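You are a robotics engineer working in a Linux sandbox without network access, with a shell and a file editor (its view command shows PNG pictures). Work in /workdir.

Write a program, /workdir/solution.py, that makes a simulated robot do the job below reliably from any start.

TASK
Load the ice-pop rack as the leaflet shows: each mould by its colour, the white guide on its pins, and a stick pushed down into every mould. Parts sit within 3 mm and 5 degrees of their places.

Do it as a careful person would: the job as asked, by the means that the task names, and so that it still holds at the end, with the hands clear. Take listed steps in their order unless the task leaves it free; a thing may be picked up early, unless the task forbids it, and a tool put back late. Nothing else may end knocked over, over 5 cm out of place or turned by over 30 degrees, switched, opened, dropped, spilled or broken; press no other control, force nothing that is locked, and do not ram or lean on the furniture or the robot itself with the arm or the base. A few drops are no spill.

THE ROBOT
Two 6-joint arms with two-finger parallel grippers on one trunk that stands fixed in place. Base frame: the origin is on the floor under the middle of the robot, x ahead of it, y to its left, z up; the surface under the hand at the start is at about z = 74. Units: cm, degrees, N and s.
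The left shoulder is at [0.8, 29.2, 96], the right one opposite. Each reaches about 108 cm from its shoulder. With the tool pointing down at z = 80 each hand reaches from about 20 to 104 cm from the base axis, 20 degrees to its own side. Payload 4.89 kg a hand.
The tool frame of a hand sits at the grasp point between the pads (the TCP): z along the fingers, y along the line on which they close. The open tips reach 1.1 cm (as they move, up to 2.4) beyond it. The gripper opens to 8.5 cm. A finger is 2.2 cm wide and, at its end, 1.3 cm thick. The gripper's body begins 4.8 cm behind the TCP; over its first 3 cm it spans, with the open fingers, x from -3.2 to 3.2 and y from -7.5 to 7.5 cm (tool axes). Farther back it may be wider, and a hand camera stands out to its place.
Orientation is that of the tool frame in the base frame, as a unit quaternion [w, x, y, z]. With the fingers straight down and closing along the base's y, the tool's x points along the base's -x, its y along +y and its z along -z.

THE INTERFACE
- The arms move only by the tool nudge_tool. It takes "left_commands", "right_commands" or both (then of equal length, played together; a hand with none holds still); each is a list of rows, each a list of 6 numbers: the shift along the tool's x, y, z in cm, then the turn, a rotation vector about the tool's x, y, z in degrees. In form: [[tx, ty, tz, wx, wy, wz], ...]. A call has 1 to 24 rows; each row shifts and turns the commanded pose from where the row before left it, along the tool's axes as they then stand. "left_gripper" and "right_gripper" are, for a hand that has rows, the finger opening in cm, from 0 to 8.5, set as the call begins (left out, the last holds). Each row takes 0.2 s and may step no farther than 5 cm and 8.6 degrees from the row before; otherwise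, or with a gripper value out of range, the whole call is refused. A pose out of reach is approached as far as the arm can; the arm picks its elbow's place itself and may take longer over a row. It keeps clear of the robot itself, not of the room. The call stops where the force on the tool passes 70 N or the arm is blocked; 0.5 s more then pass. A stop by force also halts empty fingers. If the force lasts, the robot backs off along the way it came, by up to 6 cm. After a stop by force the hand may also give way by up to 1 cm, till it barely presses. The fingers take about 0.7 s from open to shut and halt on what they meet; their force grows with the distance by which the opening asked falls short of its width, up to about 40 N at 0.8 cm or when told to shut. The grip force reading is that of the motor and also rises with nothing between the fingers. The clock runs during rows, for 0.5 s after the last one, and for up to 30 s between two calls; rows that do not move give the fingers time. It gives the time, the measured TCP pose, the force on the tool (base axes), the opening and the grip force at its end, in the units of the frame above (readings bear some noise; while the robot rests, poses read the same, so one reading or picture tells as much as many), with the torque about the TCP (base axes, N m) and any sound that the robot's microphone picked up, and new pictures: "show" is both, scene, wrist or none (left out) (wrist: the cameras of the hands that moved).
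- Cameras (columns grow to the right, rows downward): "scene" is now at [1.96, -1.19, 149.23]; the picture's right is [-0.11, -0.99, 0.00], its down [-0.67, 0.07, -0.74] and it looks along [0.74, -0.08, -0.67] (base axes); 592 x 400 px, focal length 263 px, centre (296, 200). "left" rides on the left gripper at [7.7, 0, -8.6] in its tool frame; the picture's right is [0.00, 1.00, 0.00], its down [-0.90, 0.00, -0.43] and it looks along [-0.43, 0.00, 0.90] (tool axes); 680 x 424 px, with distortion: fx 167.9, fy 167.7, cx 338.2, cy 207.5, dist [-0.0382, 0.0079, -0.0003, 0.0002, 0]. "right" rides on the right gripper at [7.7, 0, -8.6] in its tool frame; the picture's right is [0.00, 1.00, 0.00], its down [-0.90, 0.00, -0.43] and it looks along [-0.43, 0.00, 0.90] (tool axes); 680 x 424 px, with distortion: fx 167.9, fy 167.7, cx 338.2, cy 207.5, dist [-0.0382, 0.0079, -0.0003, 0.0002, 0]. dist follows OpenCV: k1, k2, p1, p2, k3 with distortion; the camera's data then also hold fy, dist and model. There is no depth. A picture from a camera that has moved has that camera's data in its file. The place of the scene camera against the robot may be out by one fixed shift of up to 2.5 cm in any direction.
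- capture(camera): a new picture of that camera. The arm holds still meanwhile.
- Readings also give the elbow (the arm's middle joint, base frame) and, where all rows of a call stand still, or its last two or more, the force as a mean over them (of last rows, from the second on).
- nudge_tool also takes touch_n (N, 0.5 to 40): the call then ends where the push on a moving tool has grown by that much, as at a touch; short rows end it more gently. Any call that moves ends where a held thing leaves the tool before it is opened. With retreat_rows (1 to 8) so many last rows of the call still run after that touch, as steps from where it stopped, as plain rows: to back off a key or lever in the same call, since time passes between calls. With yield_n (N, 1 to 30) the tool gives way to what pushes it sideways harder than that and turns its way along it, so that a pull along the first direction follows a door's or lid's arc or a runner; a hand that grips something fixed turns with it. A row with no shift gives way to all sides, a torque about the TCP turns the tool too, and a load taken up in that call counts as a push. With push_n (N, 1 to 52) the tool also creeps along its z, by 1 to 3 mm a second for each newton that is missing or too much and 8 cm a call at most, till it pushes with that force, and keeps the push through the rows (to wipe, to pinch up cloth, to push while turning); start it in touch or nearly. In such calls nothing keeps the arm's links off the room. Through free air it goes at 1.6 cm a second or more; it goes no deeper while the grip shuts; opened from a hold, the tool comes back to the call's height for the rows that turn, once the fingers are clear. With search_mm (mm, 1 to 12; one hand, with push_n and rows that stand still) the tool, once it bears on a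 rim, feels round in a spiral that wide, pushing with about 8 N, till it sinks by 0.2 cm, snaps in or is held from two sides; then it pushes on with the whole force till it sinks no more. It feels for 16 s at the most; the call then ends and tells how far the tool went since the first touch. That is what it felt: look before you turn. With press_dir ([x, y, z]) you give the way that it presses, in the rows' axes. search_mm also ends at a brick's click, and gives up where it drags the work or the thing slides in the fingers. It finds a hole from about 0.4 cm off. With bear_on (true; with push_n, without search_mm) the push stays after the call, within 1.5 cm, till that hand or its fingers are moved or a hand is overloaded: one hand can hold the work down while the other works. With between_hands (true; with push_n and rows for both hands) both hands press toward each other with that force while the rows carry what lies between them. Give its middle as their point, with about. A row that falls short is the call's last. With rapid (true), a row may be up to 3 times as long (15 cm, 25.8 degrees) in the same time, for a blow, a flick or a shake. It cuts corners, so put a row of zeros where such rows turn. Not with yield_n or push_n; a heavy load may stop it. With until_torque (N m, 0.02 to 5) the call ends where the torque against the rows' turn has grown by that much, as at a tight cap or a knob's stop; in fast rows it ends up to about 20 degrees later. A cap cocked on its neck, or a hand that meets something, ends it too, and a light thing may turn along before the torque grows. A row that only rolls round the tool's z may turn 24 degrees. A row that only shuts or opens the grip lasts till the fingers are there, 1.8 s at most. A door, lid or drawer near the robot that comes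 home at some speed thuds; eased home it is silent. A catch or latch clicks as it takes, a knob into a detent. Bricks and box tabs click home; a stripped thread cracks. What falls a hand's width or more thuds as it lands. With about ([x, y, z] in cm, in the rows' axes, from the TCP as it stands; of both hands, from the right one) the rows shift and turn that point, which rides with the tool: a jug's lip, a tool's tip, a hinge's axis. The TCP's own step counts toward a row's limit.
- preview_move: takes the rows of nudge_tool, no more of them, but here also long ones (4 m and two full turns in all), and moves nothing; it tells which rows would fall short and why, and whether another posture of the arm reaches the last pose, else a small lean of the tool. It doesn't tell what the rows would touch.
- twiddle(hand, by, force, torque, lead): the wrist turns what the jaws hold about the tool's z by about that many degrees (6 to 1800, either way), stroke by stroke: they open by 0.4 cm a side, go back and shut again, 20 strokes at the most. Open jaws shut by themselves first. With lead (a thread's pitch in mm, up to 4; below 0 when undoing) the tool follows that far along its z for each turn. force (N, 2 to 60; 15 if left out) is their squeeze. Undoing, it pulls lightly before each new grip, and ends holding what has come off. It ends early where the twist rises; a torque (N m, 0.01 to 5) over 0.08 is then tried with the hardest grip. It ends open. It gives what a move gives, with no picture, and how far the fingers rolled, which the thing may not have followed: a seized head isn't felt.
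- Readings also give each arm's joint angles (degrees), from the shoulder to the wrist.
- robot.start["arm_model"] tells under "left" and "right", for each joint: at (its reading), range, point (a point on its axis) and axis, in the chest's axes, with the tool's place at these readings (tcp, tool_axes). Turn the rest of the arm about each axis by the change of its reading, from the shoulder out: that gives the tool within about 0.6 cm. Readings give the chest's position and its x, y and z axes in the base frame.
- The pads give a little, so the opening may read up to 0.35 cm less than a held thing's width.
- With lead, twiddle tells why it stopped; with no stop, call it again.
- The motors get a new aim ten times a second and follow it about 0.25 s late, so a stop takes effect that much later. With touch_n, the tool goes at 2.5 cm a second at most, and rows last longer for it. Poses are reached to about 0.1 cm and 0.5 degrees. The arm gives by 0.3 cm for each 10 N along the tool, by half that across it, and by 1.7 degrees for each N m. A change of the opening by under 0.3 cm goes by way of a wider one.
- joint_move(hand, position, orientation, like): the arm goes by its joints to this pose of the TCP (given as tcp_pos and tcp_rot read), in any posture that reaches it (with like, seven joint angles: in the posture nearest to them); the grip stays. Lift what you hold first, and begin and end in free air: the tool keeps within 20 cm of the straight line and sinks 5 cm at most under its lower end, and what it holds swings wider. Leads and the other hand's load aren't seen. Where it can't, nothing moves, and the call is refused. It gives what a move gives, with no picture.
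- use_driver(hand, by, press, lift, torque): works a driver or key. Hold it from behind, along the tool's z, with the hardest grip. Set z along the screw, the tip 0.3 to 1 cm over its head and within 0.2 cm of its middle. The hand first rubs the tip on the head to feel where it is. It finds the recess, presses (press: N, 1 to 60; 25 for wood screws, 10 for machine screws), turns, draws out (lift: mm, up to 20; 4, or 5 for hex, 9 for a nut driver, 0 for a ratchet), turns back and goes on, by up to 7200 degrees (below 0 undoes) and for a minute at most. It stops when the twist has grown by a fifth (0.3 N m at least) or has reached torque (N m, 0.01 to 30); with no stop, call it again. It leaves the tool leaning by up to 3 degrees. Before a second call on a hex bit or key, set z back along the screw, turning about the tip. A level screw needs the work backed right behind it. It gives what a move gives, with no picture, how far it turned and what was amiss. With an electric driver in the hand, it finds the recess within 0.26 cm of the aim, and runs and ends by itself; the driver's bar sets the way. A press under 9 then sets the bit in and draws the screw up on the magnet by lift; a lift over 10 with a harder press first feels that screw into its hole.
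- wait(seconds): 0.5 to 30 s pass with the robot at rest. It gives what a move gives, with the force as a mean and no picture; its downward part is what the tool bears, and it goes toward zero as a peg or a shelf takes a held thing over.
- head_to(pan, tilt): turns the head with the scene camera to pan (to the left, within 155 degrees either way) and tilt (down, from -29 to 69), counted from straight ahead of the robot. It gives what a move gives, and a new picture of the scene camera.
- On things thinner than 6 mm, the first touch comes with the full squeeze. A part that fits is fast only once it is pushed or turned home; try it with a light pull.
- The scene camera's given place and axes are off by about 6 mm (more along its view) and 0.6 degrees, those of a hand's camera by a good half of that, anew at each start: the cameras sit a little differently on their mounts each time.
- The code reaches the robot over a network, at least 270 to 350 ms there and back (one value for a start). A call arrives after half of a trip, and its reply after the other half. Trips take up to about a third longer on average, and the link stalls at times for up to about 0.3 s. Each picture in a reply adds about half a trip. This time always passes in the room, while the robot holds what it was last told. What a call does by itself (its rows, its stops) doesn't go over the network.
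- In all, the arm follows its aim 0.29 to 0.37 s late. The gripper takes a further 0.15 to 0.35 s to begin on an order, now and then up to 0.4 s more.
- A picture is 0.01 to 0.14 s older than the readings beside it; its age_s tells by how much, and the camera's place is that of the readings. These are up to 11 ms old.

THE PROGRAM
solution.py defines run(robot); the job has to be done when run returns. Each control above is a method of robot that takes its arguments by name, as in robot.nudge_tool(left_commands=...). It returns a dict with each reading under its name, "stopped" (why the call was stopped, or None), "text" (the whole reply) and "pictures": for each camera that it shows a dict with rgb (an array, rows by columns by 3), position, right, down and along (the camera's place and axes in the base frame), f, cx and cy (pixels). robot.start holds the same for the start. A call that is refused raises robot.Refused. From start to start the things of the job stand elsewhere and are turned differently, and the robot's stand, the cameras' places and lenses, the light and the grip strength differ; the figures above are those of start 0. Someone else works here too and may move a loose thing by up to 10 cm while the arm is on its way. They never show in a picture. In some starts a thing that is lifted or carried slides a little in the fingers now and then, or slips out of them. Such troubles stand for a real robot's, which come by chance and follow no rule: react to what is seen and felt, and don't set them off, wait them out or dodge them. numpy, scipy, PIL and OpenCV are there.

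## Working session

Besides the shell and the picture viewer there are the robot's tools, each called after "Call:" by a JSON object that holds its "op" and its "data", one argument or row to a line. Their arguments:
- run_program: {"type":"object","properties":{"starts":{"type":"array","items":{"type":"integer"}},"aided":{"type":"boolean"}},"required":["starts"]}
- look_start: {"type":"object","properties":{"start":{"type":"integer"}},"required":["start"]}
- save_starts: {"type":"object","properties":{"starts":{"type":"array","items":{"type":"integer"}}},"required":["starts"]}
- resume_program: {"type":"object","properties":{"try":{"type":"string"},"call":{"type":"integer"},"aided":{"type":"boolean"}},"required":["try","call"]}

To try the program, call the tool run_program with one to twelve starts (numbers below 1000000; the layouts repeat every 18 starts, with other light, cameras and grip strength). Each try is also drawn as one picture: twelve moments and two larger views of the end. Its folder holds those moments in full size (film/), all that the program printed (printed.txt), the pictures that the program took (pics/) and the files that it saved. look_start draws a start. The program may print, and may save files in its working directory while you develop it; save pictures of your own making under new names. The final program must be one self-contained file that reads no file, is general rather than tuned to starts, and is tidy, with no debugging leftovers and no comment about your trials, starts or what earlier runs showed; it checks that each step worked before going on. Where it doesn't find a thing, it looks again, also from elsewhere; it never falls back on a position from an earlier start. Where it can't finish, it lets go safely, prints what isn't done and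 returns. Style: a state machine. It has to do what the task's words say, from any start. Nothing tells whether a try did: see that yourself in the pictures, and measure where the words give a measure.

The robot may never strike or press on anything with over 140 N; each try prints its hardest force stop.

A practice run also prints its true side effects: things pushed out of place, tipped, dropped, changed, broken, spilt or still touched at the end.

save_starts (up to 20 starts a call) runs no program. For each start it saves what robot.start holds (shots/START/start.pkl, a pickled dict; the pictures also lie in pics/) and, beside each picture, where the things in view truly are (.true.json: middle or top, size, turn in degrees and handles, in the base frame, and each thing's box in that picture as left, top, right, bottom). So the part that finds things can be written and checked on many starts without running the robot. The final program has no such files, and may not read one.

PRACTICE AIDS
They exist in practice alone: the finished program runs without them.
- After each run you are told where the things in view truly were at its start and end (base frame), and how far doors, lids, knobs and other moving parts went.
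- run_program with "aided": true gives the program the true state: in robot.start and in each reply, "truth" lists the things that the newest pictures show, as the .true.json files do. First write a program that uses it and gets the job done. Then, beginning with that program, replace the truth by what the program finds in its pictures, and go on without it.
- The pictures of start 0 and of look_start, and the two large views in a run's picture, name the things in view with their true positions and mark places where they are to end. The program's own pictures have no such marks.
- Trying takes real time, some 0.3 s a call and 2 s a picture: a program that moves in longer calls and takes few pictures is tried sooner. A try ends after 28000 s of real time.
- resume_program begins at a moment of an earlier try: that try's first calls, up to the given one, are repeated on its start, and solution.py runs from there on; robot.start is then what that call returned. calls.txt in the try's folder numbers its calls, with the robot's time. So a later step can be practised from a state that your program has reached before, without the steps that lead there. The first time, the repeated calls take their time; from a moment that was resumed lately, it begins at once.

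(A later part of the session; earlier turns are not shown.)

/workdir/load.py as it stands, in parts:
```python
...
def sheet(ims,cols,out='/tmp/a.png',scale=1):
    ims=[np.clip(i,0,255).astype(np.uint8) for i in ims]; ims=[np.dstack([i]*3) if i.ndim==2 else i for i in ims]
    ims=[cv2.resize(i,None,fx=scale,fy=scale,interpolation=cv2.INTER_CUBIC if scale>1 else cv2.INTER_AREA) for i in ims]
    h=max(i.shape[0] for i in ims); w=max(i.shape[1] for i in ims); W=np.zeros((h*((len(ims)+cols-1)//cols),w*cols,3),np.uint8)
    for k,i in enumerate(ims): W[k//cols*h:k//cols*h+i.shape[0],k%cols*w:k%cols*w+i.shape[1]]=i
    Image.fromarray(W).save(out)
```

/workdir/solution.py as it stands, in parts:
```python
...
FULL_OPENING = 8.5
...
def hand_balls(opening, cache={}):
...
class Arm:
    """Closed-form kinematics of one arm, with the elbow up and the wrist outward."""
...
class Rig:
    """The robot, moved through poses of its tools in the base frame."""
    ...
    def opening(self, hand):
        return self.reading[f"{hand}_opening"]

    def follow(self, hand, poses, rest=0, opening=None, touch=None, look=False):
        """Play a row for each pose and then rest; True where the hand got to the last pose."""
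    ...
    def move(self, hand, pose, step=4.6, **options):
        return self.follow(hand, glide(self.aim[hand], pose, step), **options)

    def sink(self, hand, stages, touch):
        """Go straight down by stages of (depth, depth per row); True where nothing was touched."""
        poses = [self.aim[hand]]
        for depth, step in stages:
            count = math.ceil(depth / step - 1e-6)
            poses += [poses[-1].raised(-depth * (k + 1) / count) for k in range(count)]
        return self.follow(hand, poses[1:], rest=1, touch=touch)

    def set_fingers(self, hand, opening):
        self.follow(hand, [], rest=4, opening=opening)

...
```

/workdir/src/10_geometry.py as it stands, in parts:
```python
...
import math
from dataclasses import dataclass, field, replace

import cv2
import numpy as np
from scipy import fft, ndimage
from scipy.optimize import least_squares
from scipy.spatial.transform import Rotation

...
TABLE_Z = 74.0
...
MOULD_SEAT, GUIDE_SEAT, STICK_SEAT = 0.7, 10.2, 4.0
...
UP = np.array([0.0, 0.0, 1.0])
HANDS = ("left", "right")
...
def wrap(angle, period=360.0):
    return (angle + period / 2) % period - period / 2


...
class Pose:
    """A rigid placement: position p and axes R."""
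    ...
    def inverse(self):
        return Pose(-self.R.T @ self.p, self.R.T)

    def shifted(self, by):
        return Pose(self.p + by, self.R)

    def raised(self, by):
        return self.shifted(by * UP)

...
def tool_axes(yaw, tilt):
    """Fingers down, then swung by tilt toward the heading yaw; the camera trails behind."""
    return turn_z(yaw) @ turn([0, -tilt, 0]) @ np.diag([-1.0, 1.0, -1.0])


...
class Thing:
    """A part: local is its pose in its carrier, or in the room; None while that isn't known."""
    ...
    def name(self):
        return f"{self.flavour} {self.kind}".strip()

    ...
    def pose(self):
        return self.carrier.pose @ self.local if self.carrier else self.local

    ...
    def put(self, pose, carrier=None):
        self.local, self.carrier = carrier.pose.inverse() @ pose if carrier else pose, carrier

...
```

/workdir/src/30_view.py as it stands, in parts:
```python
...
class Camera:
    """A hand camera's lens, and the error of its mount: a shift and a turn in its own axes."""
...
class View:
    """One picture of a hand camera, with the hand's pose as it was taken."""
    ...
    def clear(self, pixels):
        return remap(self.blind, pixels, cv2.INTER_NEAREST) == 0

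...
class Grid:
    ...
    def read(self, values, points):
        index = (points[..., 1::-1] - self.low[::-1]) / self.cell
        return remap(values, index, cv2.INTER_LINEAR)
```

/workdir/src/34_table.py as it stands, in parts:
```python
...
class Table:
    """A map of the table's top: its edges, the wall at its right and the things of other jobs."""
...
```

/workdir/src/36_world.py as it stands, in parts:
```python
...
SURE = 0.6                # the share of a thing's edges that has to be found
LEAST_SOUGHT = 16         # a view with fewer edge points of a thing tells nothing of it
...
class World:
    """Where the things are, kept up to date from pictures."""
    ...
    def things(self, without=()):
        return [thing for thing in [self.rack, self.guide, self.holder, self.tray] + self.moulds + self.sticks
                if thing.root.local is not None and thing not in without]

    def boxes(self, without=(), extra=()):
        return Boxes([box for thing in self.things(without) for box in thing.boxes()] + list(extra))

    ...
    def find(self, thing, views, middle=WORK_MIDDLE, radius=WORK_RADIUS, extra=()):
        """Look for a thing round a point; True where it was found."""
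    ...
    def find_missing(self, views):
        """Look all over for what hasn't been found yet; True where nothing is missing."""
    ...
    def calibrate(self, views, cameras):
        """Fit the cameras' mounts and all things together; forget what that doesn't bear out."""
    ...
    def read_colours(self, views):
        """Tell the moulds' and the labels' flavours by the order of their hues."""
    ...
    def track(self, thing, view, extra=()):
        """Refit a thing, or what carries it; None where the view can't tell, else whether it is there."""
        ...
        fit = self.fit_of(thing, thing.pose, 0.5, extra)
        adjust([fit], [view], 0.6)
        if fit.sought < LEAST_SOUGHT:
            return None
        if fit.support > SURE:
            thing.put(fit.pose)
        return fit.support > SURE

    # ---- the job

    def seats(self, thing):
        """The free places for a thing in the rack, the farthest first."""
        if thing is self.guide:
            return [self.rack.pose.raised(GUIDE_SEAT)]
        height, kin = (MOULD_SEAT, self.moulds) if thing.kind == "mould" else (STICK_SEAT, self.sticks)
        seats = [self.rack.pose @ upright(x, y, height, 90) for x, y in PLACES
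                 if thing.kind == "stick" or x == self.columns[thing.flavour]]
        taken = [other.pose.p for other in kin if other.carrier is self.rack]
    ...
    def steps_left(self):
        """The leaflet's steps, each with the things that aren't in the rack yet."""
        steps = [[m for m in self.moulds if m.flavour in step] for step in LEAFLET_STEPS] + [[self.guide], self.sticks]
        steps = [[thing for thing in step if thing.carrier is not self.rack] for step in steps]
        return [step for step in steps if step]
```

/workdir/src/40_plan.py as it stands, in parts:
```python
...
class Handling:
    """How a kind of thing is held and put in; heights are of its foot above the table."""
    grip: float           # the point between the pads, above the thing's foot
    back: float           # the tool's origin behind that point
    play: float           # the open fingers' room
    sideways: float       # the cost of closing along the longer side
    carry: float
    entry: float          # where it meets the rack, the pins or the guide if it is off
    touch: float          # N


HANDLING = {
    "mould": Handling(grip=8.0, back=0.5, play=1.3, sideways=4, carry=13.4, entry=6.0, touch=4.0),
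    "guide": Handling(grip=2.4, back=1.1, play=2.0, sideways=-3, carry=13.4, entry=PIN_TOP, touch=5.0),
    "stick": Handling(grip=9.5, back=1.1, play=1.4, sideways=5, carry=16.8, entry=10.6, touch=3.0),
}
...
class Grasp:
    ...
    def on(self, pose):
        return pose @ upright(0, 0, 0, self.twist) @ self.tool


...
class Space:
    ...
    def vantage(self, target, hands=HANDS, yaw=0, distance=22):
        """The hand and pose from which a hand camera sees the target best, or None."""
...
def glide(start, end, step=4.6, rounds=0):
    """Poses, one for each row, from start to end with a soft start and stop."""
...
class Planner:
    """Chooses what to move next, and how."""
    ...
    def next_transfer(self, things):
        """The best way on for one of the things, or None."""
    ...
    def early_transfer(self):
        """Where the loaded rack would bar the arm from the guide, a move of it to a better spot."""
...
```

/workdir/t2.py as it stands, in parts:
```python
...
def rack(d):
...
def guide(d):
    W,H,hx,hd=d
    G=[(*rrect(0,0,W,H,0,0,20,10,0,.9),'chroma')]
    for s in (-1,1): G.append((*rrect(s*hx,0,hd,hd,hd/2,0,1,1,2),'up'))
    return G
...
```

View /workdir/start0/pics/000_scene.png

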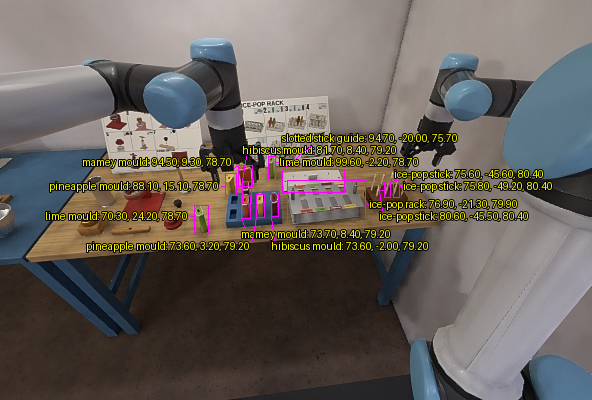

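```bash
cd /workdir; cat lay.py; ls runs; python3 -c "
exec(open('load.py').read())
L=pickle.load(open('runs/005_start7/log.pkl','rb'))
for i,r in enumerate(L): print(i,r.get('tag'),list((r.get('pictures') or {})),np.array(r['left_tcp_pos']),np.array(r['right_tcp_pos']),r['left_opening'],r['right_opening'])
print(L[3]['text']); print(L[3].keys()); print(L[3]['truth'][:3])
"; ls runs/005_start7 | head
```

```text
import json,pickle,time,sys
def layout(s):
    th={}
    for c in ['scene','left','right']:
        for t in json.load(open(f'shots/{s}/pics/000_{c}.true.json'))['things']: th[(t['name'],tuple(t['centre']))]=t
    T=list(th.values()); P=lambda t,o=0: upright(*t['centre'][:2],t['foot_top_z'][0],t['yaw']+o)
    rack=[Thing('rack',P(t)) for t in T if 'rack' in t['name']][0]; guide=[Thing('guide',P(t)) for t in T if 'guide' in t['name']][0]
    moulds=[Thing('mould',P(t,90),None,t['name'].split()[0]) for t in T if 'mould' in t['name']]
    st=[t for t in T if 'pop stick' in t['name']]; R=turn_z(st[0]['yaw']); loc=np.array([t['centre'] for t in st])@R
    hp=Pose(R@[loc[:,0].min()+5.4,(loc[:,1].min()+loc[:,1].max())/2,74],R); holder=Thing('holder',hp)
    sticks=[Thing('stick',hp@upright(u,v,.7,90)) for u in HOLDER_COLUMNS for v in HOLDER_ROWS]
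    return rack,guide,holder,moulds,sticks
002_start1
003_start16
004_start16
005_start7
006_start0
006_start1
006_start2
006_start3
006_start4
006_start5
006_start6
006_start7
006_start8
0  [] [ 49.9   44.89 107.82] [ 53.25 -33.57 107.93] 8.52 8.54
1  ['right'] [ 49.86  44.89 107.8 ] [ 70.82 -12.53  93.01] 8.52 8.54
2  ['right'] [ 49.86  44.87 107.8 ] [ 64.57 -16.52  89.96] 8.52 8.54
3  ['right'] [ 49.87  44.88 107.8 ] [ 64.69 -12.57  94.92] 8.52 8.54
4  ['right'] [ 49.87  44.88 107.8 ] [64.72 -8.58 89.9 ] 8.52 8.54
5  ['right'] [ 49.87  44.87 107.8 ] [ 61.64 -24.55  89.99] 8.52 8.54
6  ['right'] [ 49.86  44.88 107.8 ] [61.75 -0.79 89.99] 8.52 8.54
7 over ['right'] [ 49.87  44.87 107.8 ] [71.22  5.13 89.91] 8.52 3.62
8 down ['right'] [ 49.87  44.88 107.8 ] [71.25  5.22 83.42] 8.52 3.62
9 shut ['right'] [ 49.87  44.88 107.8 ] [71.25  5.22 83.41] 8.52 2.34
10 lift ['right'] [ 49.87  44.87 107.8 ] [71.08  5.43 96.92] 8.52 2.34
11  [] [ 49.88  44.87 107.79] [68.07 -9.86 97.1 ] 8.52 2.34
12 above ['right'] [ 49.87  44.89 107.79] [68.06 -9.66 89.84] 8.52 2.34
13 in ['right'] [ 49.87  44.89 107.79] [67.98 -9.76 83.96] 8.52 2.34
14 seat ['right'] [ 49.87  44.89 107.79] [68.   -9.77 83.61] 8.52 2.34
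15 open [] [ 49.87  44.89 107.79] [67.99 -9.82 83.61] 8.52 3.57
16 up ['right'] [ 49.87  44.88 107.79] [68.12 -9.8  90.83] 8.52 3.57
17 over ['right'] [ 49.86  44.89 107.8 ] [63.36 16.14 89.66] 8.52 3.57
18 down ['right'] [ 49.86  44.9  107.8 ] [63.46 16.05 83.31] 8.52 3.57
19 shut ['right'] [ 49.86  44.9  107.8 ] [63.45 16.04 83.33] 8.52 2.33
20 lift ['right'] [ 49.86  44.9  107.79] [63.58 16.1  96.98] 8.52 2.33
21  [] [ 49.89  44.87 107.79] [61.2  -3.86 97.14] 8.52 2.33
22 above ['right'] [ 49.88  44.89 107.79] [61.31 -3.83 89.93] 8.52 2.33
23 in ['right'] [ 49.87  44.89 107.79] [61.32 -3.87 88.83] 8.52 2.33
24 seat ['right'] [ 49.88  44.89 107.79] [61.32 -3.92 88.82] 8.52 2.33
25 open [] [ 49.88  44.89 107.79] [61.33 -4.   88.83] 8.52 3.57
26 up ['right'] [ 49.88  44.89 107.79] [61.22 -3.99 90.94] 8.52 3.57
27 over ['right'] [ 49.87  44.89 107.79] [63.23  5.59 89.84] 8.52 3.57
28 down ['right'] [ 49.88  44.89 107.79] [63.27  5.53 83.39] 8.52 3.57
29 shut ['right'] [ 49.88  44.89 107.79] [63.27  5.54 83.4 ] 8.52 2.3
30 lift ['right'] [ 49.88  44.89 107.79] [63.32  5.64 96.95] 8.52 2.3
31  [] [ 49.88  44.87 107.79] [ 61.53 -15.12  97.1 ] 8.52 2.3
32 above ['right'] [ 49.88  44.89 107.79] [ 61.63 -15.08  90.  ] 8.52 2.3
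33 in ['right'] [ 49.87  44.89 107.79] [ 61.7  -15.21  88.9 ] 8.52 2.3
34 seat ['right'] [ 49.88  44.89 107.79] [ 61.68 -15.26  88.9 ] 8.52 2.3
35 open [] [ 49.88  44.89 107.79] [ 61.68 -15.26  88.9 ] 8.52 3.66
36 up ['right'] [ 49.88  44.89 107.79] [ 61.79 -15.27  90.98] 8.52 3.66
37  [] [ 49.88  44.9  107.79] [ 85.91 -10.41  90.93] 8.52 5.96
38 over guide ['right'] [ 49.87  44.89 107.79] [ 85.79 -10.28  82.77] 8.52 5.96
39 down ['right'] [ 49.88  44.89 107.79] [ 85.71 -10.28  77.18] 8.52 5.96
40 shut ['right'] [ 49.88  44.89 107.79] [ 85.71 -10.29  77.19] 8.52 4.01
41 lift ['right'] [ 49.88  44.89 107.78] [ 85.68 -10.31  90.82] 8.52 4.01
42  [] [ 49.88  44.88 107.79] [ 64.79 -12.58  90.9 ] 8.52 4.01
43 above ['right'] [ 49.88  44.89 107.79] [ 64.79 -12.68  89.54] 8.52 4.01
44 seat ['right'] [ 49.88  44.89 107.78] [ 64.63 -12.51  87.41] 8.52 4.01
45 open [] [ 49.88  44.89 107.79] [ 64.63 -12.5   87.42] 8.52 6.05
46 up ['right'] [ 49.88  44.88 107.79] [ 64.76 -12.58  93.93] 8.52 6.05
47  [] [ 49.89  44.87 107.79] [ 71.86 -29.77 100.83] 8.52 1.59
48 over ['right'] [ 49.88  44.89 107.79] [ 71.91 -29.88  90.97] 8.52 1.59
49 down ['right'] [ 49.88  44.89 107.79] [ 71.96 -29.88  86.21] 8.52 1.59
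50 shut ['right'] [ 49.88  44.89 107.79] [ 71.96 -29.88  86.22] 8.52 0.21
51 lift ['right'] [ 49.88  44.89 107.79] [ 71.97 -29.73 101.96] 8.52 0.21
52  [] [ 49.87  44.9  107.79] [ 68.14  -9.68 101.97] 8.52 0.21
53 above ['right'] [ 49.88  44.89 107.79] [68.05 -9.71 97.23] 8.52 0.21
54 in ['right'] [ 49.88  44.89 107.79] [68.2  -9.8  92.92] 8.52 0.21
55 seat ['right'] [ 49.88  44.89 107.79] [68.16 -9.77 89.52] 8.52 0.21
56 more ['right'] [ 49.87  44.89 107.79] [68.16 -9.72 89.52] 8.52 0.21
57 open [] [ 49.88  44.89 107.79] [68.09 -9.74 89.52] 8.52 1.59
58 up ['right'] [ 49.87  44.88 107.79] [ 68.21  -9.83 100.93] 8.52 1.59
59  [] [ 49.89  44.87 107.79] [ 71.58 -33.48 100.98] 8.52 1.59
60 over ['right'] [ 49.88  44.89 107.79] [ 71.71 -33.56  90.84] 8.52 1.59
61 down ['right'] [ 49.88  44.89 107.79] [ 71.57 -33.37  86.22] 8.52 1.59
62 shut ['right'] [ 49.88  44.89 107.79] [ 71.57 -33.4   86.23] 8.52 0.2
63 lift ['right'] [ 49.87  44.89 107.79] [ 71.55 -33.44 101.81] 8.52 0.2
64  [] [ 49.87  44.9  107.79] [ 61.34  -4.09 101.95] 8.52 0.2
65 above ['right'] [ 49.88  44.89 107.79] [61.37 -4.07 97.27] 8.52 0.2
66 in ['right'] [ 49.88  44.89 107.79] [61.36 -4.17 92.96] 8.52 0.2
67 seat ['right'] [ 49.88  44.89 107.79] [61.39 -4.18 89.53] 8.52 0.2
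68 more ['right'] [ 49.88  44.89 107.79] [61.39 -4.18 89.53] 8.52 0.2
69 open [] [ 49.88  44.89 107.79] [61.28 -4.17 89.51] 8.52 1.61
70 up ['right'] [ 49.87  44.88 107.79] [ 61.25  -4.15 100.9 ] 8.52 1.61
71  [] [ 49.89  44.87 107.79] [ 76.65 -30.67 101.04] 8.52 1.61
72 over ['right'] [ 49.88  44.89 107.79] [ 76.54 -30.56  90.87] 8.52 1.61
73 down ['right'] [ 49.88  44.89 107.79] [ 76.52 -30.57  86.17] 8.52 1.61
74 shut ['right'] [ 49.88  44.89 107.79] [ 76.52 -30.57  86.18] 8.52 0.2
75 lift ['right'] [ 49.88  44.89 107.79] [ 76.59 -30.56 101.84] 8.52 0.2
76  [] [ 49.87  44.9  107.79] [ 61.61 -15.23 101.95] 8.52 0.2
77 above ['right'] [ 49.88  44.89 107.79] [ 61.63 -15.34  97.13] 8.52 0.2
78 in ['right'] [ 49.87  44.89 107.79] [ 61.56 -15.24  96.18] 8.52 0.2
79 seat ['right'] [ 49.85  44.89 107.8 ] [ 61.35 -15.17  87.53] 8.52 0.2
80 more ['right'] [ 49.86  44.89 107.79] [ 61.3  -15.2   87.21] 8.52 0.2
81 open [] [ 49.88  44.89 107.79] [ 61.53 -15.19  87.24] 8.52 1.59
82 up ['right'] [ 49.88  44.88 107.79] [ 61.72 -15.43 101.18] 8.52 1.59
83  ['scene', 'right'] [ 49.87  44.88 107.79] [ 52.79 -12.74  94.93] 8.52 8.54
time: 13.3
left_tcp_pos: [49.87, 44.88, 107.8]
left_tcp_rot: [0.0, 0.0, 1.0, 0.0]
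left_contact_force: [0.2, 0.2, -0.4]
left_mean force: [0.03, 0.01, -0.02]
left_wrist_torque: [0.0, -0.01, 0.0]
left_opening: 8.52
left_gripper_force: 0.1
left_joint angles: [-21.5, -9.3, 0.0, 108.0, 98.7, 90.0, -21.5]
left_elbow: [-0.29, 38.63, 137.78]
right_tcp_pos: [64.69, -12.57, 94.92]
right_tcp_rot: [0.001, -0.001, 1.0, -0.002]
right_contact_force: [-0.4, 0.6, -0.2]
right_mean force: [-0.02, 0.12, 0.5]
right_wrist_torque: [0.03, 0.01, -0.02]
right_opening: 8.54
right_gripper_force: 0.0
right_joint angles: [14.9, 25.3, 0.0, 87.6, 113.0, 90.2, 14.8]
right_elbow: [23.32, -36.74, 134.34]
right joints allow a turn about the tool's z of: [160.0, -190.0]
chest position: [-0.01, -0.01, 96.0]
chest axes: [[1.0, 0.0, 0.0], [0.0, 1.0, 0.0], [0.0, 0.0, 1.0]]
head pan, tilt: [-0.3, 45.5]
dict_keys(['stopped', 'text', 'time', 'left_tcp_pos', 'left_tcp_rot', 'left_contact_force', 'left_mean force', 'left_wrist_torque', 'left_opening', 'left_gripper_force', 'left_joint angles', 'left_elbow', 'right_tcp_pos', 'right_tcp_rot', 'right_contact_force', 'right_mean force', 'right_wrist_torque', 'right_opening', 'right_gripper_force', 'right_joint angles', 'right_elbow', "right joints allow a turn about the tool's z of", 'chest position', 'chest axes', 'head pan, tilt', 'truth', 'pictures', 'tag'])
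[{'name': 'ice-pop rack', 'centre': [64.7, -12.5, 79.9], 'size': [27.0, 16.0, 11.8], 'yaw': -90.0, 'tilt': 0, 'foot_top_z': [74.0, 85.8]}, {'name': 'mamey mould', 'centre': [81.4, 10.2, 78.7], 'size': [2.4, 5.2, 9.5], 'yaw': 170.0, 'tilt': 0, 'foot_top_z': [74.0, 83.5]}, {'name': 'mamey mould', 'centre': [63.6, 16.0, 79.2], 'size': [2.4, 5.2, 9.5], 'yaw': -92.0, 'tilt': 0, 'foot_top_z': [74.5, 84.0]}]
calls.txt
film
film.png
log.pkl
pics
printed.txt
solution.py
```

```bash
cd /workdir; python3 -c "
exec(open('load.py').read())
L=pickle.load(open('runs/005_start7/log.pkl','rb'))
ims=[L[i]['pictures']['right']['rgb'][60:380,140:540] for i in (7,12,16,43,48,51,53,58,70)]
sheet(ims,3,'/tmp/a.png',1.3)
"
```

```text
(no output)
```

View /tmp/a.png

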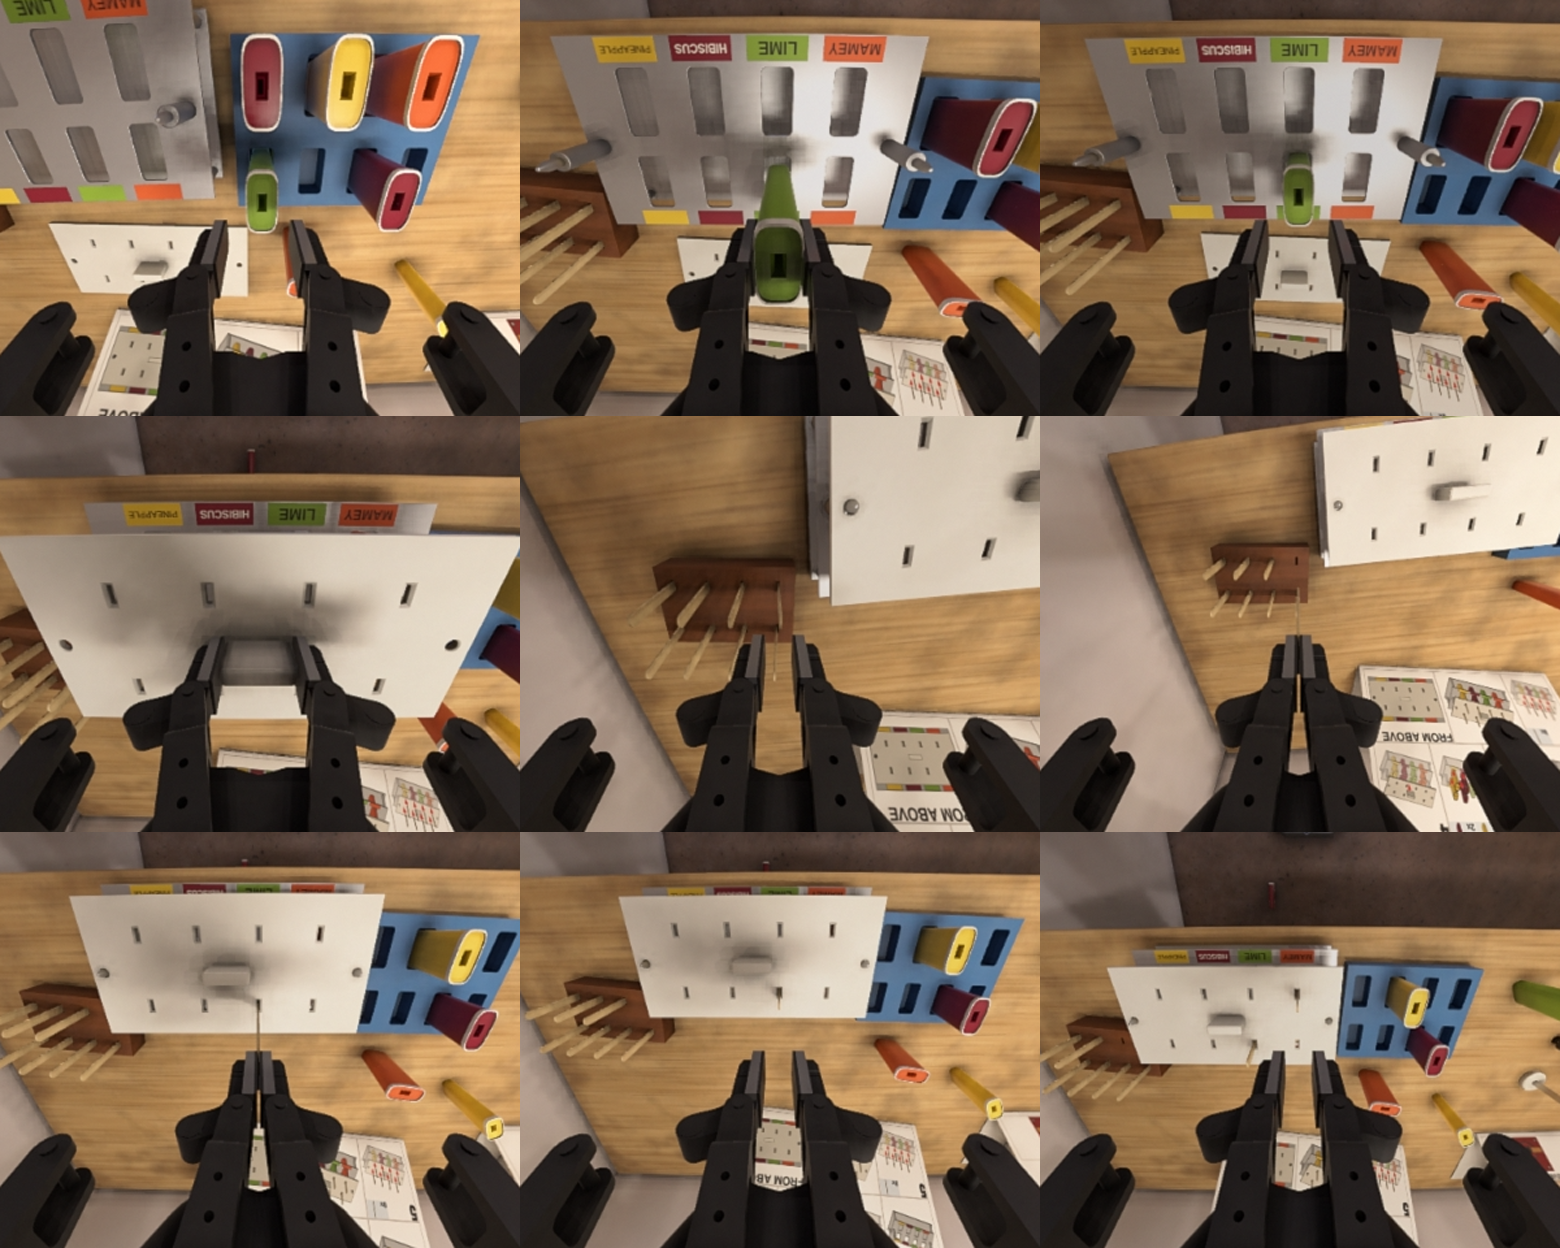

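```bash
cd /workdir; cat > src/52_body.py <<'EOF'


PARKING = {"left": Pose((40, 45, 108), tool_axes(0, 0)), "right": Pose((36, -30, 108), tool_axes(0, 0))}


class Body:
    """The robot in its world: it travels along planned routes and takes views."""

    def __init__(self, robot, world):
        self.rig, self.world = Rig(robot), world
        self.planner = Planner(world, {hand: Arm(hand, robot.start) for hand in HANDS})
        self.cameras = {hand: Camera(robot.start["pictures"][hand]) for hand in HANDS}
        self.grippers = {hand: Thing("gripper", self.rig.pose(hand)) for hand in HANDS}

    def load(self, hand):
        return [thing for thing in self.world.things() if thing.carrier is self.grippers[hand]]

    def view(self, hand):
        picture = self.rig.picture(hand)
        self.grippers[hand].put(self.rig.pose(hand))
        return View(picture, self.cameras[hand], self.rig.pose(hand), self.rig.opening(hand))

    def _route(self, hand, start, end, opening):
        load = self.load(hand)
        balls = [hand_balls(opening)] + [box.balls() for thing in load for box in thing.boxes(thing.local)]
        return self.planner.space(load).route(hand, start, end, np.vstack(balls))

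    def _go(self, hand, pose, opening=None, look=False):
        start, width = self.rig.aim[hand], self.rig.opening(hand) if opening is None else opening
        route = self._route(hand, start, pose, width)
        if route is None:
            legs = [self._route(hand, start, PARKING[hand], width), self._route(hand, PARKING[hand], pose, width)]
            route = None if None in legs else legs[0] + legs[1]
        return route is not None and self.rig.follow(hand, route, rest=2 * look, opening=opening, look=look)

    def park(self, hand):
        return np.linalg.norm(self.rig.pose(hand).p - PARKING[hand].p) < 2 or self._go(hand, PARKING[hand])

    def travel(self, hand, pose, opening=None, look=False):
        """Take the hand to a pose, once the other one is out of the way; True where it got there."""
        return self.park(HANDS[hand == "left"]) and self._go(hand, pose, opening, look)

    def views_from(self, stations):
        """A view from each hand and pose that can be reached."""
        return [self.view(hand) for hand, pose in filter(None, stations)
                if self.travel(hand, pose, FULL_OPENING, look=True)]

    def views_of(self, target, hands=HANDS, yaws=(0,), distance=23):
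        space = self.planner.space()
        return self.views_from([space.vantage(target, hands, yaw, distance) for yaw in yaws])
EOF
cat > src/60_job.py <<'EOF'


# ------------------------------------------------------------------------------- the job

OVERVIEWS = [(hand, Pose((x, y, 104), tool_axes(0, 0))) for hand, y in (("left", 20), ("right", -20)) for x in (64, 86)]
SIDE_VIEWS = [(hand, Pose((x, y, 100), tool_axes(0, tilt)))
              for hand, y in (("right", -32), ("right", 0), ("left", 6), ("left", 34)) for x, tilt in ((72, 0), (90, 20))]
ROUND_ABOUT = (70, 0, -70)
TRIAL_OFFSETS = [(0, 0), (0, 0), (0.3, 0), (-0.3, 0), (0, 0.25), (0, -0.25), (0.6, 0), (-0.6, 0), (0, 0.5), (0, -0.5)]
MOST_SETBACKS = 30


class State(Enum):
    SURVEY = "survey"
    CHOOSE = "choose"
    APPROACH = "approach"
    GRASP = "grasp"
    CARRY = "carry"
    INSERT = "insert"
    RELEASE = "release"
    SEARCH = "search"
    INSPECT = "inspect"
    LEAVE = "leave"
    DONE = "done"


class Job:
    """The state machine: each state is a method that returns the next state."""

    def __init__(self, robot):
        self.world = World()
        self.body = Body(robot, self.world)
        self.rig, self.planner = self.body.rig, self.body.planner
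        self.transfer = None
        self.missing = []
        self.setbacks = 0

    def run(self):
        state = State.SURVEY
        while state is not State.DONE:
            state = getattr(self, state.value)()

    def setback(self, trouble, state):
        print(trouble)
        self.setbacks += 1
        return state if self.setbacks < MOST_SETBACKS else State.LEAVE

    # ---- shorthands for the transfer in hand

    @property
    def thing(self):
        return self.transfer.thing

    @property
    def hand(self):
        return self.transfer.grasp.hand

    @property
    def how(self):
        return HANDLING[self.thing.kind]

    def holding(self):
        width = self.transfer.grasp.width
        return abs(self.rig.opening(self.hand) - width) < min(0.45, width / 2)

    def rise_to(self, height, **options):
        """Straight up, gently at first, till the tool is at that height."""
        start = self.rig.aim[self.hand]
        poses = [start.raised(by) for by in (0.2, 0.6, 1.4) if start.p[2] + by < height] or [start]
        poses += glide(poses[-1], poses[-1].raised(max(0, height - poses[-1].p[2])), step=3.0)
        return self.rig.follow(self.hand, poses, **options)

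    def carry_height(self):
        return TABLE_Z + self.how.carry + self.transfer.grasp.tool.p[2]

    def tool_for(self, height):
        """The tool's pose that has the held thing upright over its goal, its foot at that height."""
        goal = self.transfer.goal
        if self.transfer.final:
            goal = self.world.rack.pose @ goal
        return goal.raised(TABLE_Z + height - goal.p[2]) @ self.thing.local.inverse()

    def foot_height(self):
        return (self.rig.pose(self.hand) @ self.thing.local).p[2] - TABLE_Z

    # ---- the states

    def survey(self):
        """Find all parts, the cameras' mounts, the colours and the free parts of the table."""
        world, body = self.world, self.body
        views = body.views_from(OVERVIEWS)
        if not world.find_missing(views):
            views += body.views_from(SIDE_VIEWS)
            world.find_missing(views)
        world.table = Table(views, world.things())
        if world.rack.pose is not None:
            views += body.views_of(world.rack.pose(TOP["rack"] * UP), ["right"], ROUND_ABOUT)
        if world.guide.pose is not None:
            views += body.views_of(world.guide.pose.p, ["right"], distance=28)
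        if world.moulds:
            middle = np.mean([mould.pose(TOP["mould"] * UP) for mould in world.moulds], 0)
            views += body.views_of(middle, ["left"], ROUND_ABOUT, distance=21)
        world.calibrate(views, list(body.cameras.values()))
        if not world.find_missing(views):
            self.setbacks += MOST_SETBACKS // 4
            return self.setback("Not all parts were found.", State.SURVEY)
        world.read_colours(views)
        world.table = Table(views, world.things())
        return State.CHOOSE

    def choose(self):
        """Plan the next transfer, in the leaflet's order."""
        steps = self.world.steps_left()
        if not steps:
            return State.INSPECT
        if self.missing:
            return State.SEARCH
        early = self.planner.early_transfer() if steps[0][0].kind == "mould" else None
        self.transfer = early or self.planner.next_transfer(steps[0])
        if self.transfer is None:
            print(f"No way was found to move a {steps[0][0].name}.")
            return State.LEAVE
        if self.transfer.final:
            self.transfer.goal = self.world.rack.pose.inverse() @ self.transfer.goal
        return State.APPROACH

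    def approach(self):
        """Bring the open hand over the thing and down, looking each time whether it is still there."""
        thing, grasp = self.thing, self.transfer.grasp
        planned = grasp.on(thing.pose)
        if not self.body.travel(self.hand, planned.raised(self.carry_height() - planned.p[2]), grasp.opening, look=True):
            return self.setback(f"The hand didn't get to the {thing.name}.", State.CHOOSE)
        for height in (self.how.look, None):
            there = self.world.track(thing, self.body.view(self.hand))
            if there is False or np.linalg.norm(grasp.on(thing.pose).p - planned.p) > 1.0:
                self.rise_to(self.carry_height())
                self.missing += [thing.root] if there is False else []
                return self.setback(f"The {thing.name} isn't where it was.", State.CHOOSE)
            if height:
                self.rig.move(self.hand, grasp.on(thing.pose).raised(height), step=3.0, rest=2, look=True)
        return State.GRASP

    def grasp(self):
        """Close on the thing and lift it."""
        thing, grasp, hand = self.thing, self.transfer.grasp, self.hand
        tool = grasp.on(thing.pose)
        self.rig.move(hand, tool.raised(self.how.look - 1.0))
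        if self.rig.sink(hand, [(self.how.look - 1.0, 0.5)], touch=4.0):
            self.rig.move(hand, tool, rest=2, look=True)
            self.rig.set_fingers(hand, 0.0)
            if self.holding():
                thing.local, thing.carrier = grasp.tool.inverse(), self.body.grippers[hand]
                self.rise_to(self.carry_height())
                return State.CARRY
            self.rig.set_fingers(hand, grasp.opening)
        self.rise_to(self.carry_height())
        return self.setback(f"The {thing.name} wasn't gripped.", State.CHOOSE)

    def lost(self):
        self.thing.put(self.rig.pose(self.hand) @ self.thing.local)
        self.rise_to(self.carry_height())
        self.missing.append(self.thing)
        return self.setback(f"The {self.thing.name} left the fingers.", State.SEARCH)

    def carry(self):
        """Bring the thing over its goal."""
        arrived = self.holding() and self.body.travel(self.hand, self.tool_for(self.how.carry), look=True)
        if not arrived:
            self.rig.follow(self.hand, [], rest=4)
        if not self.holding():
            return self.lost()
        return State.INSERT if arrived else self.setback(f"The {self.thing.name} didn't get to its goal.", State.CARRY)

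    def take_sight(self):
        """Measure the thing in the fingers and the rack below it."""
        view = self.body.view(self.hand)
        self.world.track_held(self.thing, view, self.transfer.grasp.tool.R[:, 1], self.how.grip)
        return self.world.track(self.world.rack, view) is not False or not self.transfer.final

    def insert(self):
        """Lower the thing till it stands at its goal; where it meets something sooner, try anew."""
        hand, how, final = self.hand, self.how, self.transfer.final
        seat = self.transfer.goal.p[2] - (0 if final else TABLE_Z)
        entry = how.entry if final else seat
        self.take_sight()
        self.rig.move(hand, self.tool_for(how.carry))
        for offset in TRIAL_OFFSETS:
            self.rig.move(hand, self.tool_for(entry + 1.2), step=2.0, rest=2, look=True)
            if not self.holding():
                return self.lost()
            self.take_sight()
            tool = self.tool_for(entry + 0.8)
            self.rig.move(hand, tool.shifted((tool @ self.thing.local).R @ (*offset, 0)), rest=2)
            stages = [(1.4, 0.15), (max(0, entry - seat - 1.2), 0.5), (1.2, 0.15)] if final else [(1.4, 0.15)]
            self.rig.sink(hand, [stage for stage in stages if stage[0] > 0], how.touch)
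            if not self.holding():
                return self.lost()
            if self.foot_height() < seat + 0.5:
                return State.RELEASE
            print(f"The {self.thing.name} stopped {self.foot_height() - seat:.1f} cm above its place.")
            self.rise_to(self.rig.aim[hand].p[2] + entry + 1.2 - self.foot_height())
        self.rise_to(self.carry_height())
        return State.LEAVE

    def release(self):
        """Let go, draw back and see whether the thing stands where it should."""
        thing, transfer = self.thing, self.transfer
        self.rig.set_fingers(self.hand, transfer.grasp.opening)
        thing.local, thing.carrier = transfer.goal, self.world.rack if transfer.final else None
        self.rise_to(self.carry_height(), rest=2, look=True)
        if self.world.stands(thing, self.body.view(self.hand)) is False:
            print(f"The {thing.name} doesn't stand where it was put.")
        return State.CHOOSE

    def search(self):
        """Look for a thing that has been moved or lost."""
        thing = self.missing[-1]
        middle, views = thing.pose.p * [1, 1, 0] + (TABLE_Z + 5) * UP, []
        for yaw in (0, 60, -60):
            views += self.body.views_of(middle, yaws=[yaw], distance=30)
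            if views and thing.kind != "stick" and self.world.find(thing, views, middle, (14, 14)):
                self.missing.pop()
                return State.CHOOSE
        print(f"The {thing.name} wasn't found again.")
        return State.LEAVE

    def inspect(self):
        self.body.views_of(self.world.rack.pose(GUIDE_SEAT * UP), yaws=(40, -40))
        return State.LEAVE

    def leave(self):
        for hand in HANDS:
            self.body.park(hand)
        left = [thing.name for step in self.world.steps_left() for thing in step]
        print("Not in the rack: " + ", ".join(left) if left else "The rack is loaded.")
        return State.DONE


def run(robot):
    Job(robot).run()
EOF
python3 - <<'EOF'
import re
p='src/10_geometry.py'; s=open(p).read()
s=s.replace("from dataclasses import dataclass, field, replace\n","from dataclasses import dataclass, field, replace\nfrom enum import Enum\n").replace("from scipy.optimize import least_squares\n","")
open(p,'w').write(s)
p='src/40_plan.py'; s=open(p).read()
s=s.replace("    carry: float\n","    look: float           # the hand's height over its grip for the last look\n    carry: float\n")
s=s.replace("sideways=4, carry","sideways=4, look=6.0, carry").replace("sideways=-3, carry","sideways=-3, look=7.0, carry").replace("sideways=5, carry","sideways=5, look=5.5, carry")
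open(p,'w').write(s)
p='src/36_world.py'; s=open(p).read()
s=s.replace("    # ---- the job\n",'''    def track_held(self, thing, view, pad_axis, grip):
        """Refit a thing between the pads, where it may slide and swing but hardly turn otherwise."""
        if thing.kind == "stick":
            return None
        across = np.abs(pad_axis) > 0.5
        spread = np.r_[np.where(across, 0.1, 0.6), np.where(across, 5.0, 0.7)]
        fit = Fit(HELD_EDGES[thing.kind], thing.pose, spread, pivot=grip * UP)
        adjust([fit], [view], 0.8)
        if fit.support > 0.45:
            thing.put(fit.pose, thing.carrier)
        return fit.support > 0.45

    def stands(self, thing, view):
        """Whether a thing that was just put down is upright in its place; None where the view can't tell."""
        if thing.kind == "stick":
            return None
        fit = Fit(EDGES[thing.kind], thing.pose, (0.5, 0.5, 0.5, 2, 2, 3), self.boxes([thing]))
        adjust([fit], [view], 0.6)
        if fit.sought < LEAST_SOUGHT:
            return None
        return fit.support > SURE and np.abs(fit.change[:3]).max() < 0.6

    # ---- the job
''')
open(p,'w').write(s)
EOF
cat > dev/trace.py <<'EOF'


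# ======================================================================== development only
import pickle, traceback, time as _time
_T = open("trace.txt", "w"); _LOG = []
np.set_printoptions(precision=2, suppress=True, linewidth=200)
class _Proxy:
    def __init__(s, robot): s._r = robot; s.start = robot.start; s.Refused = robot.Refused; s.n = 0; s.t = 0; s.keep("start", {}, robot.start)
    def keep(s, name, kw, r):
        d = {k: v for k, v in r.items() if k != "pictures"}
        d["pictures"] = {h: {k: v for k, v in p.items() if k != "rgb"} for h, p in (r.get("pictures") or {}).items()}
        d["call"] = (name, kw); _LOG.append(d); s.t = r["time"]; s.last = r
    def __getattr__(s, name):
        f = getattr(s._r, name)
        def g(**kw):
            r = f(**kw); s.n += 1; s.keep(name, kw, r)
            heard = [l for l in r["text"].splitlines() if "heard" in l]
            if r["stopped"] or heard:
                h = "left" if "left_commands" in kw else "right"
                _note("  STOP", str(r["stopped"])[:60], heard, np.array(r[h + "_tcp_pos"]), "F", np.array(r[h + "_contact_force"]), r[h + "_opening"])
            return r
        return g
def _note(*a):
    print(f"[{_P.n} {_P.t:.0f}]", *a, file=_T, flush=True)
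def _truth(thing):
    T = [t for t in _P.last.get("truth") or [] if t["name"].endswith({"holder": "xx", "tray": "xx"}.get(thing.kind, thing.kind))]
    if not T or thing.pose is None: return ""
    c = thing.pose(UP * {"rack": 5.9, "mould": 4.75, "guide": 1.7, "stick": 5.7}[thing.kind])
    t = min(T, key=lambda t: np.linalg.norm(np.array(t["centre"]) - c))
    return f"err {c - t['centre']} lean {thing.pose.lean:.1f}/{t['tilt']} dyaw {wrap(thing.pose.yaw - t['yaw'], 90):.1f}"
_adjust = adjust; _last = []
def adjust(fits, views, reach, cameras=()):
    _adjust(fits, views, reach, cameras); _last[:] = fits
def _wrap(cls, name):
    f = getattr(cls, name)
    def g(self, thing, *a, **k):
        _last.clear(); r = f(self, thing, *a, **k)
        _note("  " + name, thing.name, r, *(f"{x.support:.2f}/{x.sought} d{x.change}" for x in _last[:1]), _truth(thing), *([f"local {thing.local.p}"] if name == "track_held" else []))
        return r
    setattr(cls, name, g)
for _n in ("track", "track_held", "stands", "find"): _wrap(World, _n)
def _state(name):
    f = getattr(Job, name)
    def g(self):
        t0 = _time.process_time(); r = f(self); t = self.transfer; extra = ""
        if name == "choose" and r is State.APPROACH:
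            g_ = t.grasp; extra = f"{t.thing.name} at {t.thing.pose.p} {g_.hand} w{g_.width} tilt {np.degrees(np.arcsin(-g_.tool.R[2,0])):.0f} yaw {g_.on(t.thing.pose).yaw:.0f} cost {t.cost:.1f} final {t.final} goal {t.goal.p}"
        if name == "survey": extra = str({h: c.error for h, c in self.body.cameras.items()})
        _note(name.upper(), "->", r.name, f"cpu {_time.process_time() - t0:.1f}", extra)
        _LOG[-1]["world"] = [(x.kind, x.flavour, x.pose.p, x.pose.R, x.carrier and x.carrier.kind) for x in self.world.things()]
        _LOG[-1]["errors"] = {h: c.error.copy() for h, c in self.body.cameras.items()}
        return r
    setattr(Job, name, g)
for _s in State:
    if _s is not State.DONE: _state(_s.value)
_print = print
def print(*a, **k):
    _print(*a, **k)
    if "file" not in k: _note("  PRINT", *a)
_run = run
def run(robot):
    global _P
    _P = _Proxy(robot)
    try: _run(_P)
    except Exception: _print(traceback.format_exc()[-900:]); _note(traceback.format_exc())
    pickle.dump(_LOG, open("log.pkl", "wb"))
EOF
cat > build.sh <<'EOF'
#!/bin/bash
# build.sh [dev files...]: solution.py = src/*.py (+ dev files)
cd /workdir; cat src/*.py "$@" > solution.py; python3 -c "import ast;ast.parse(open('solution.py').read())" && wc -l solution.py
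EOF
chmod +x build.sh; ./build.sh dev/trace.py
```

```text
1547 solution.py
```

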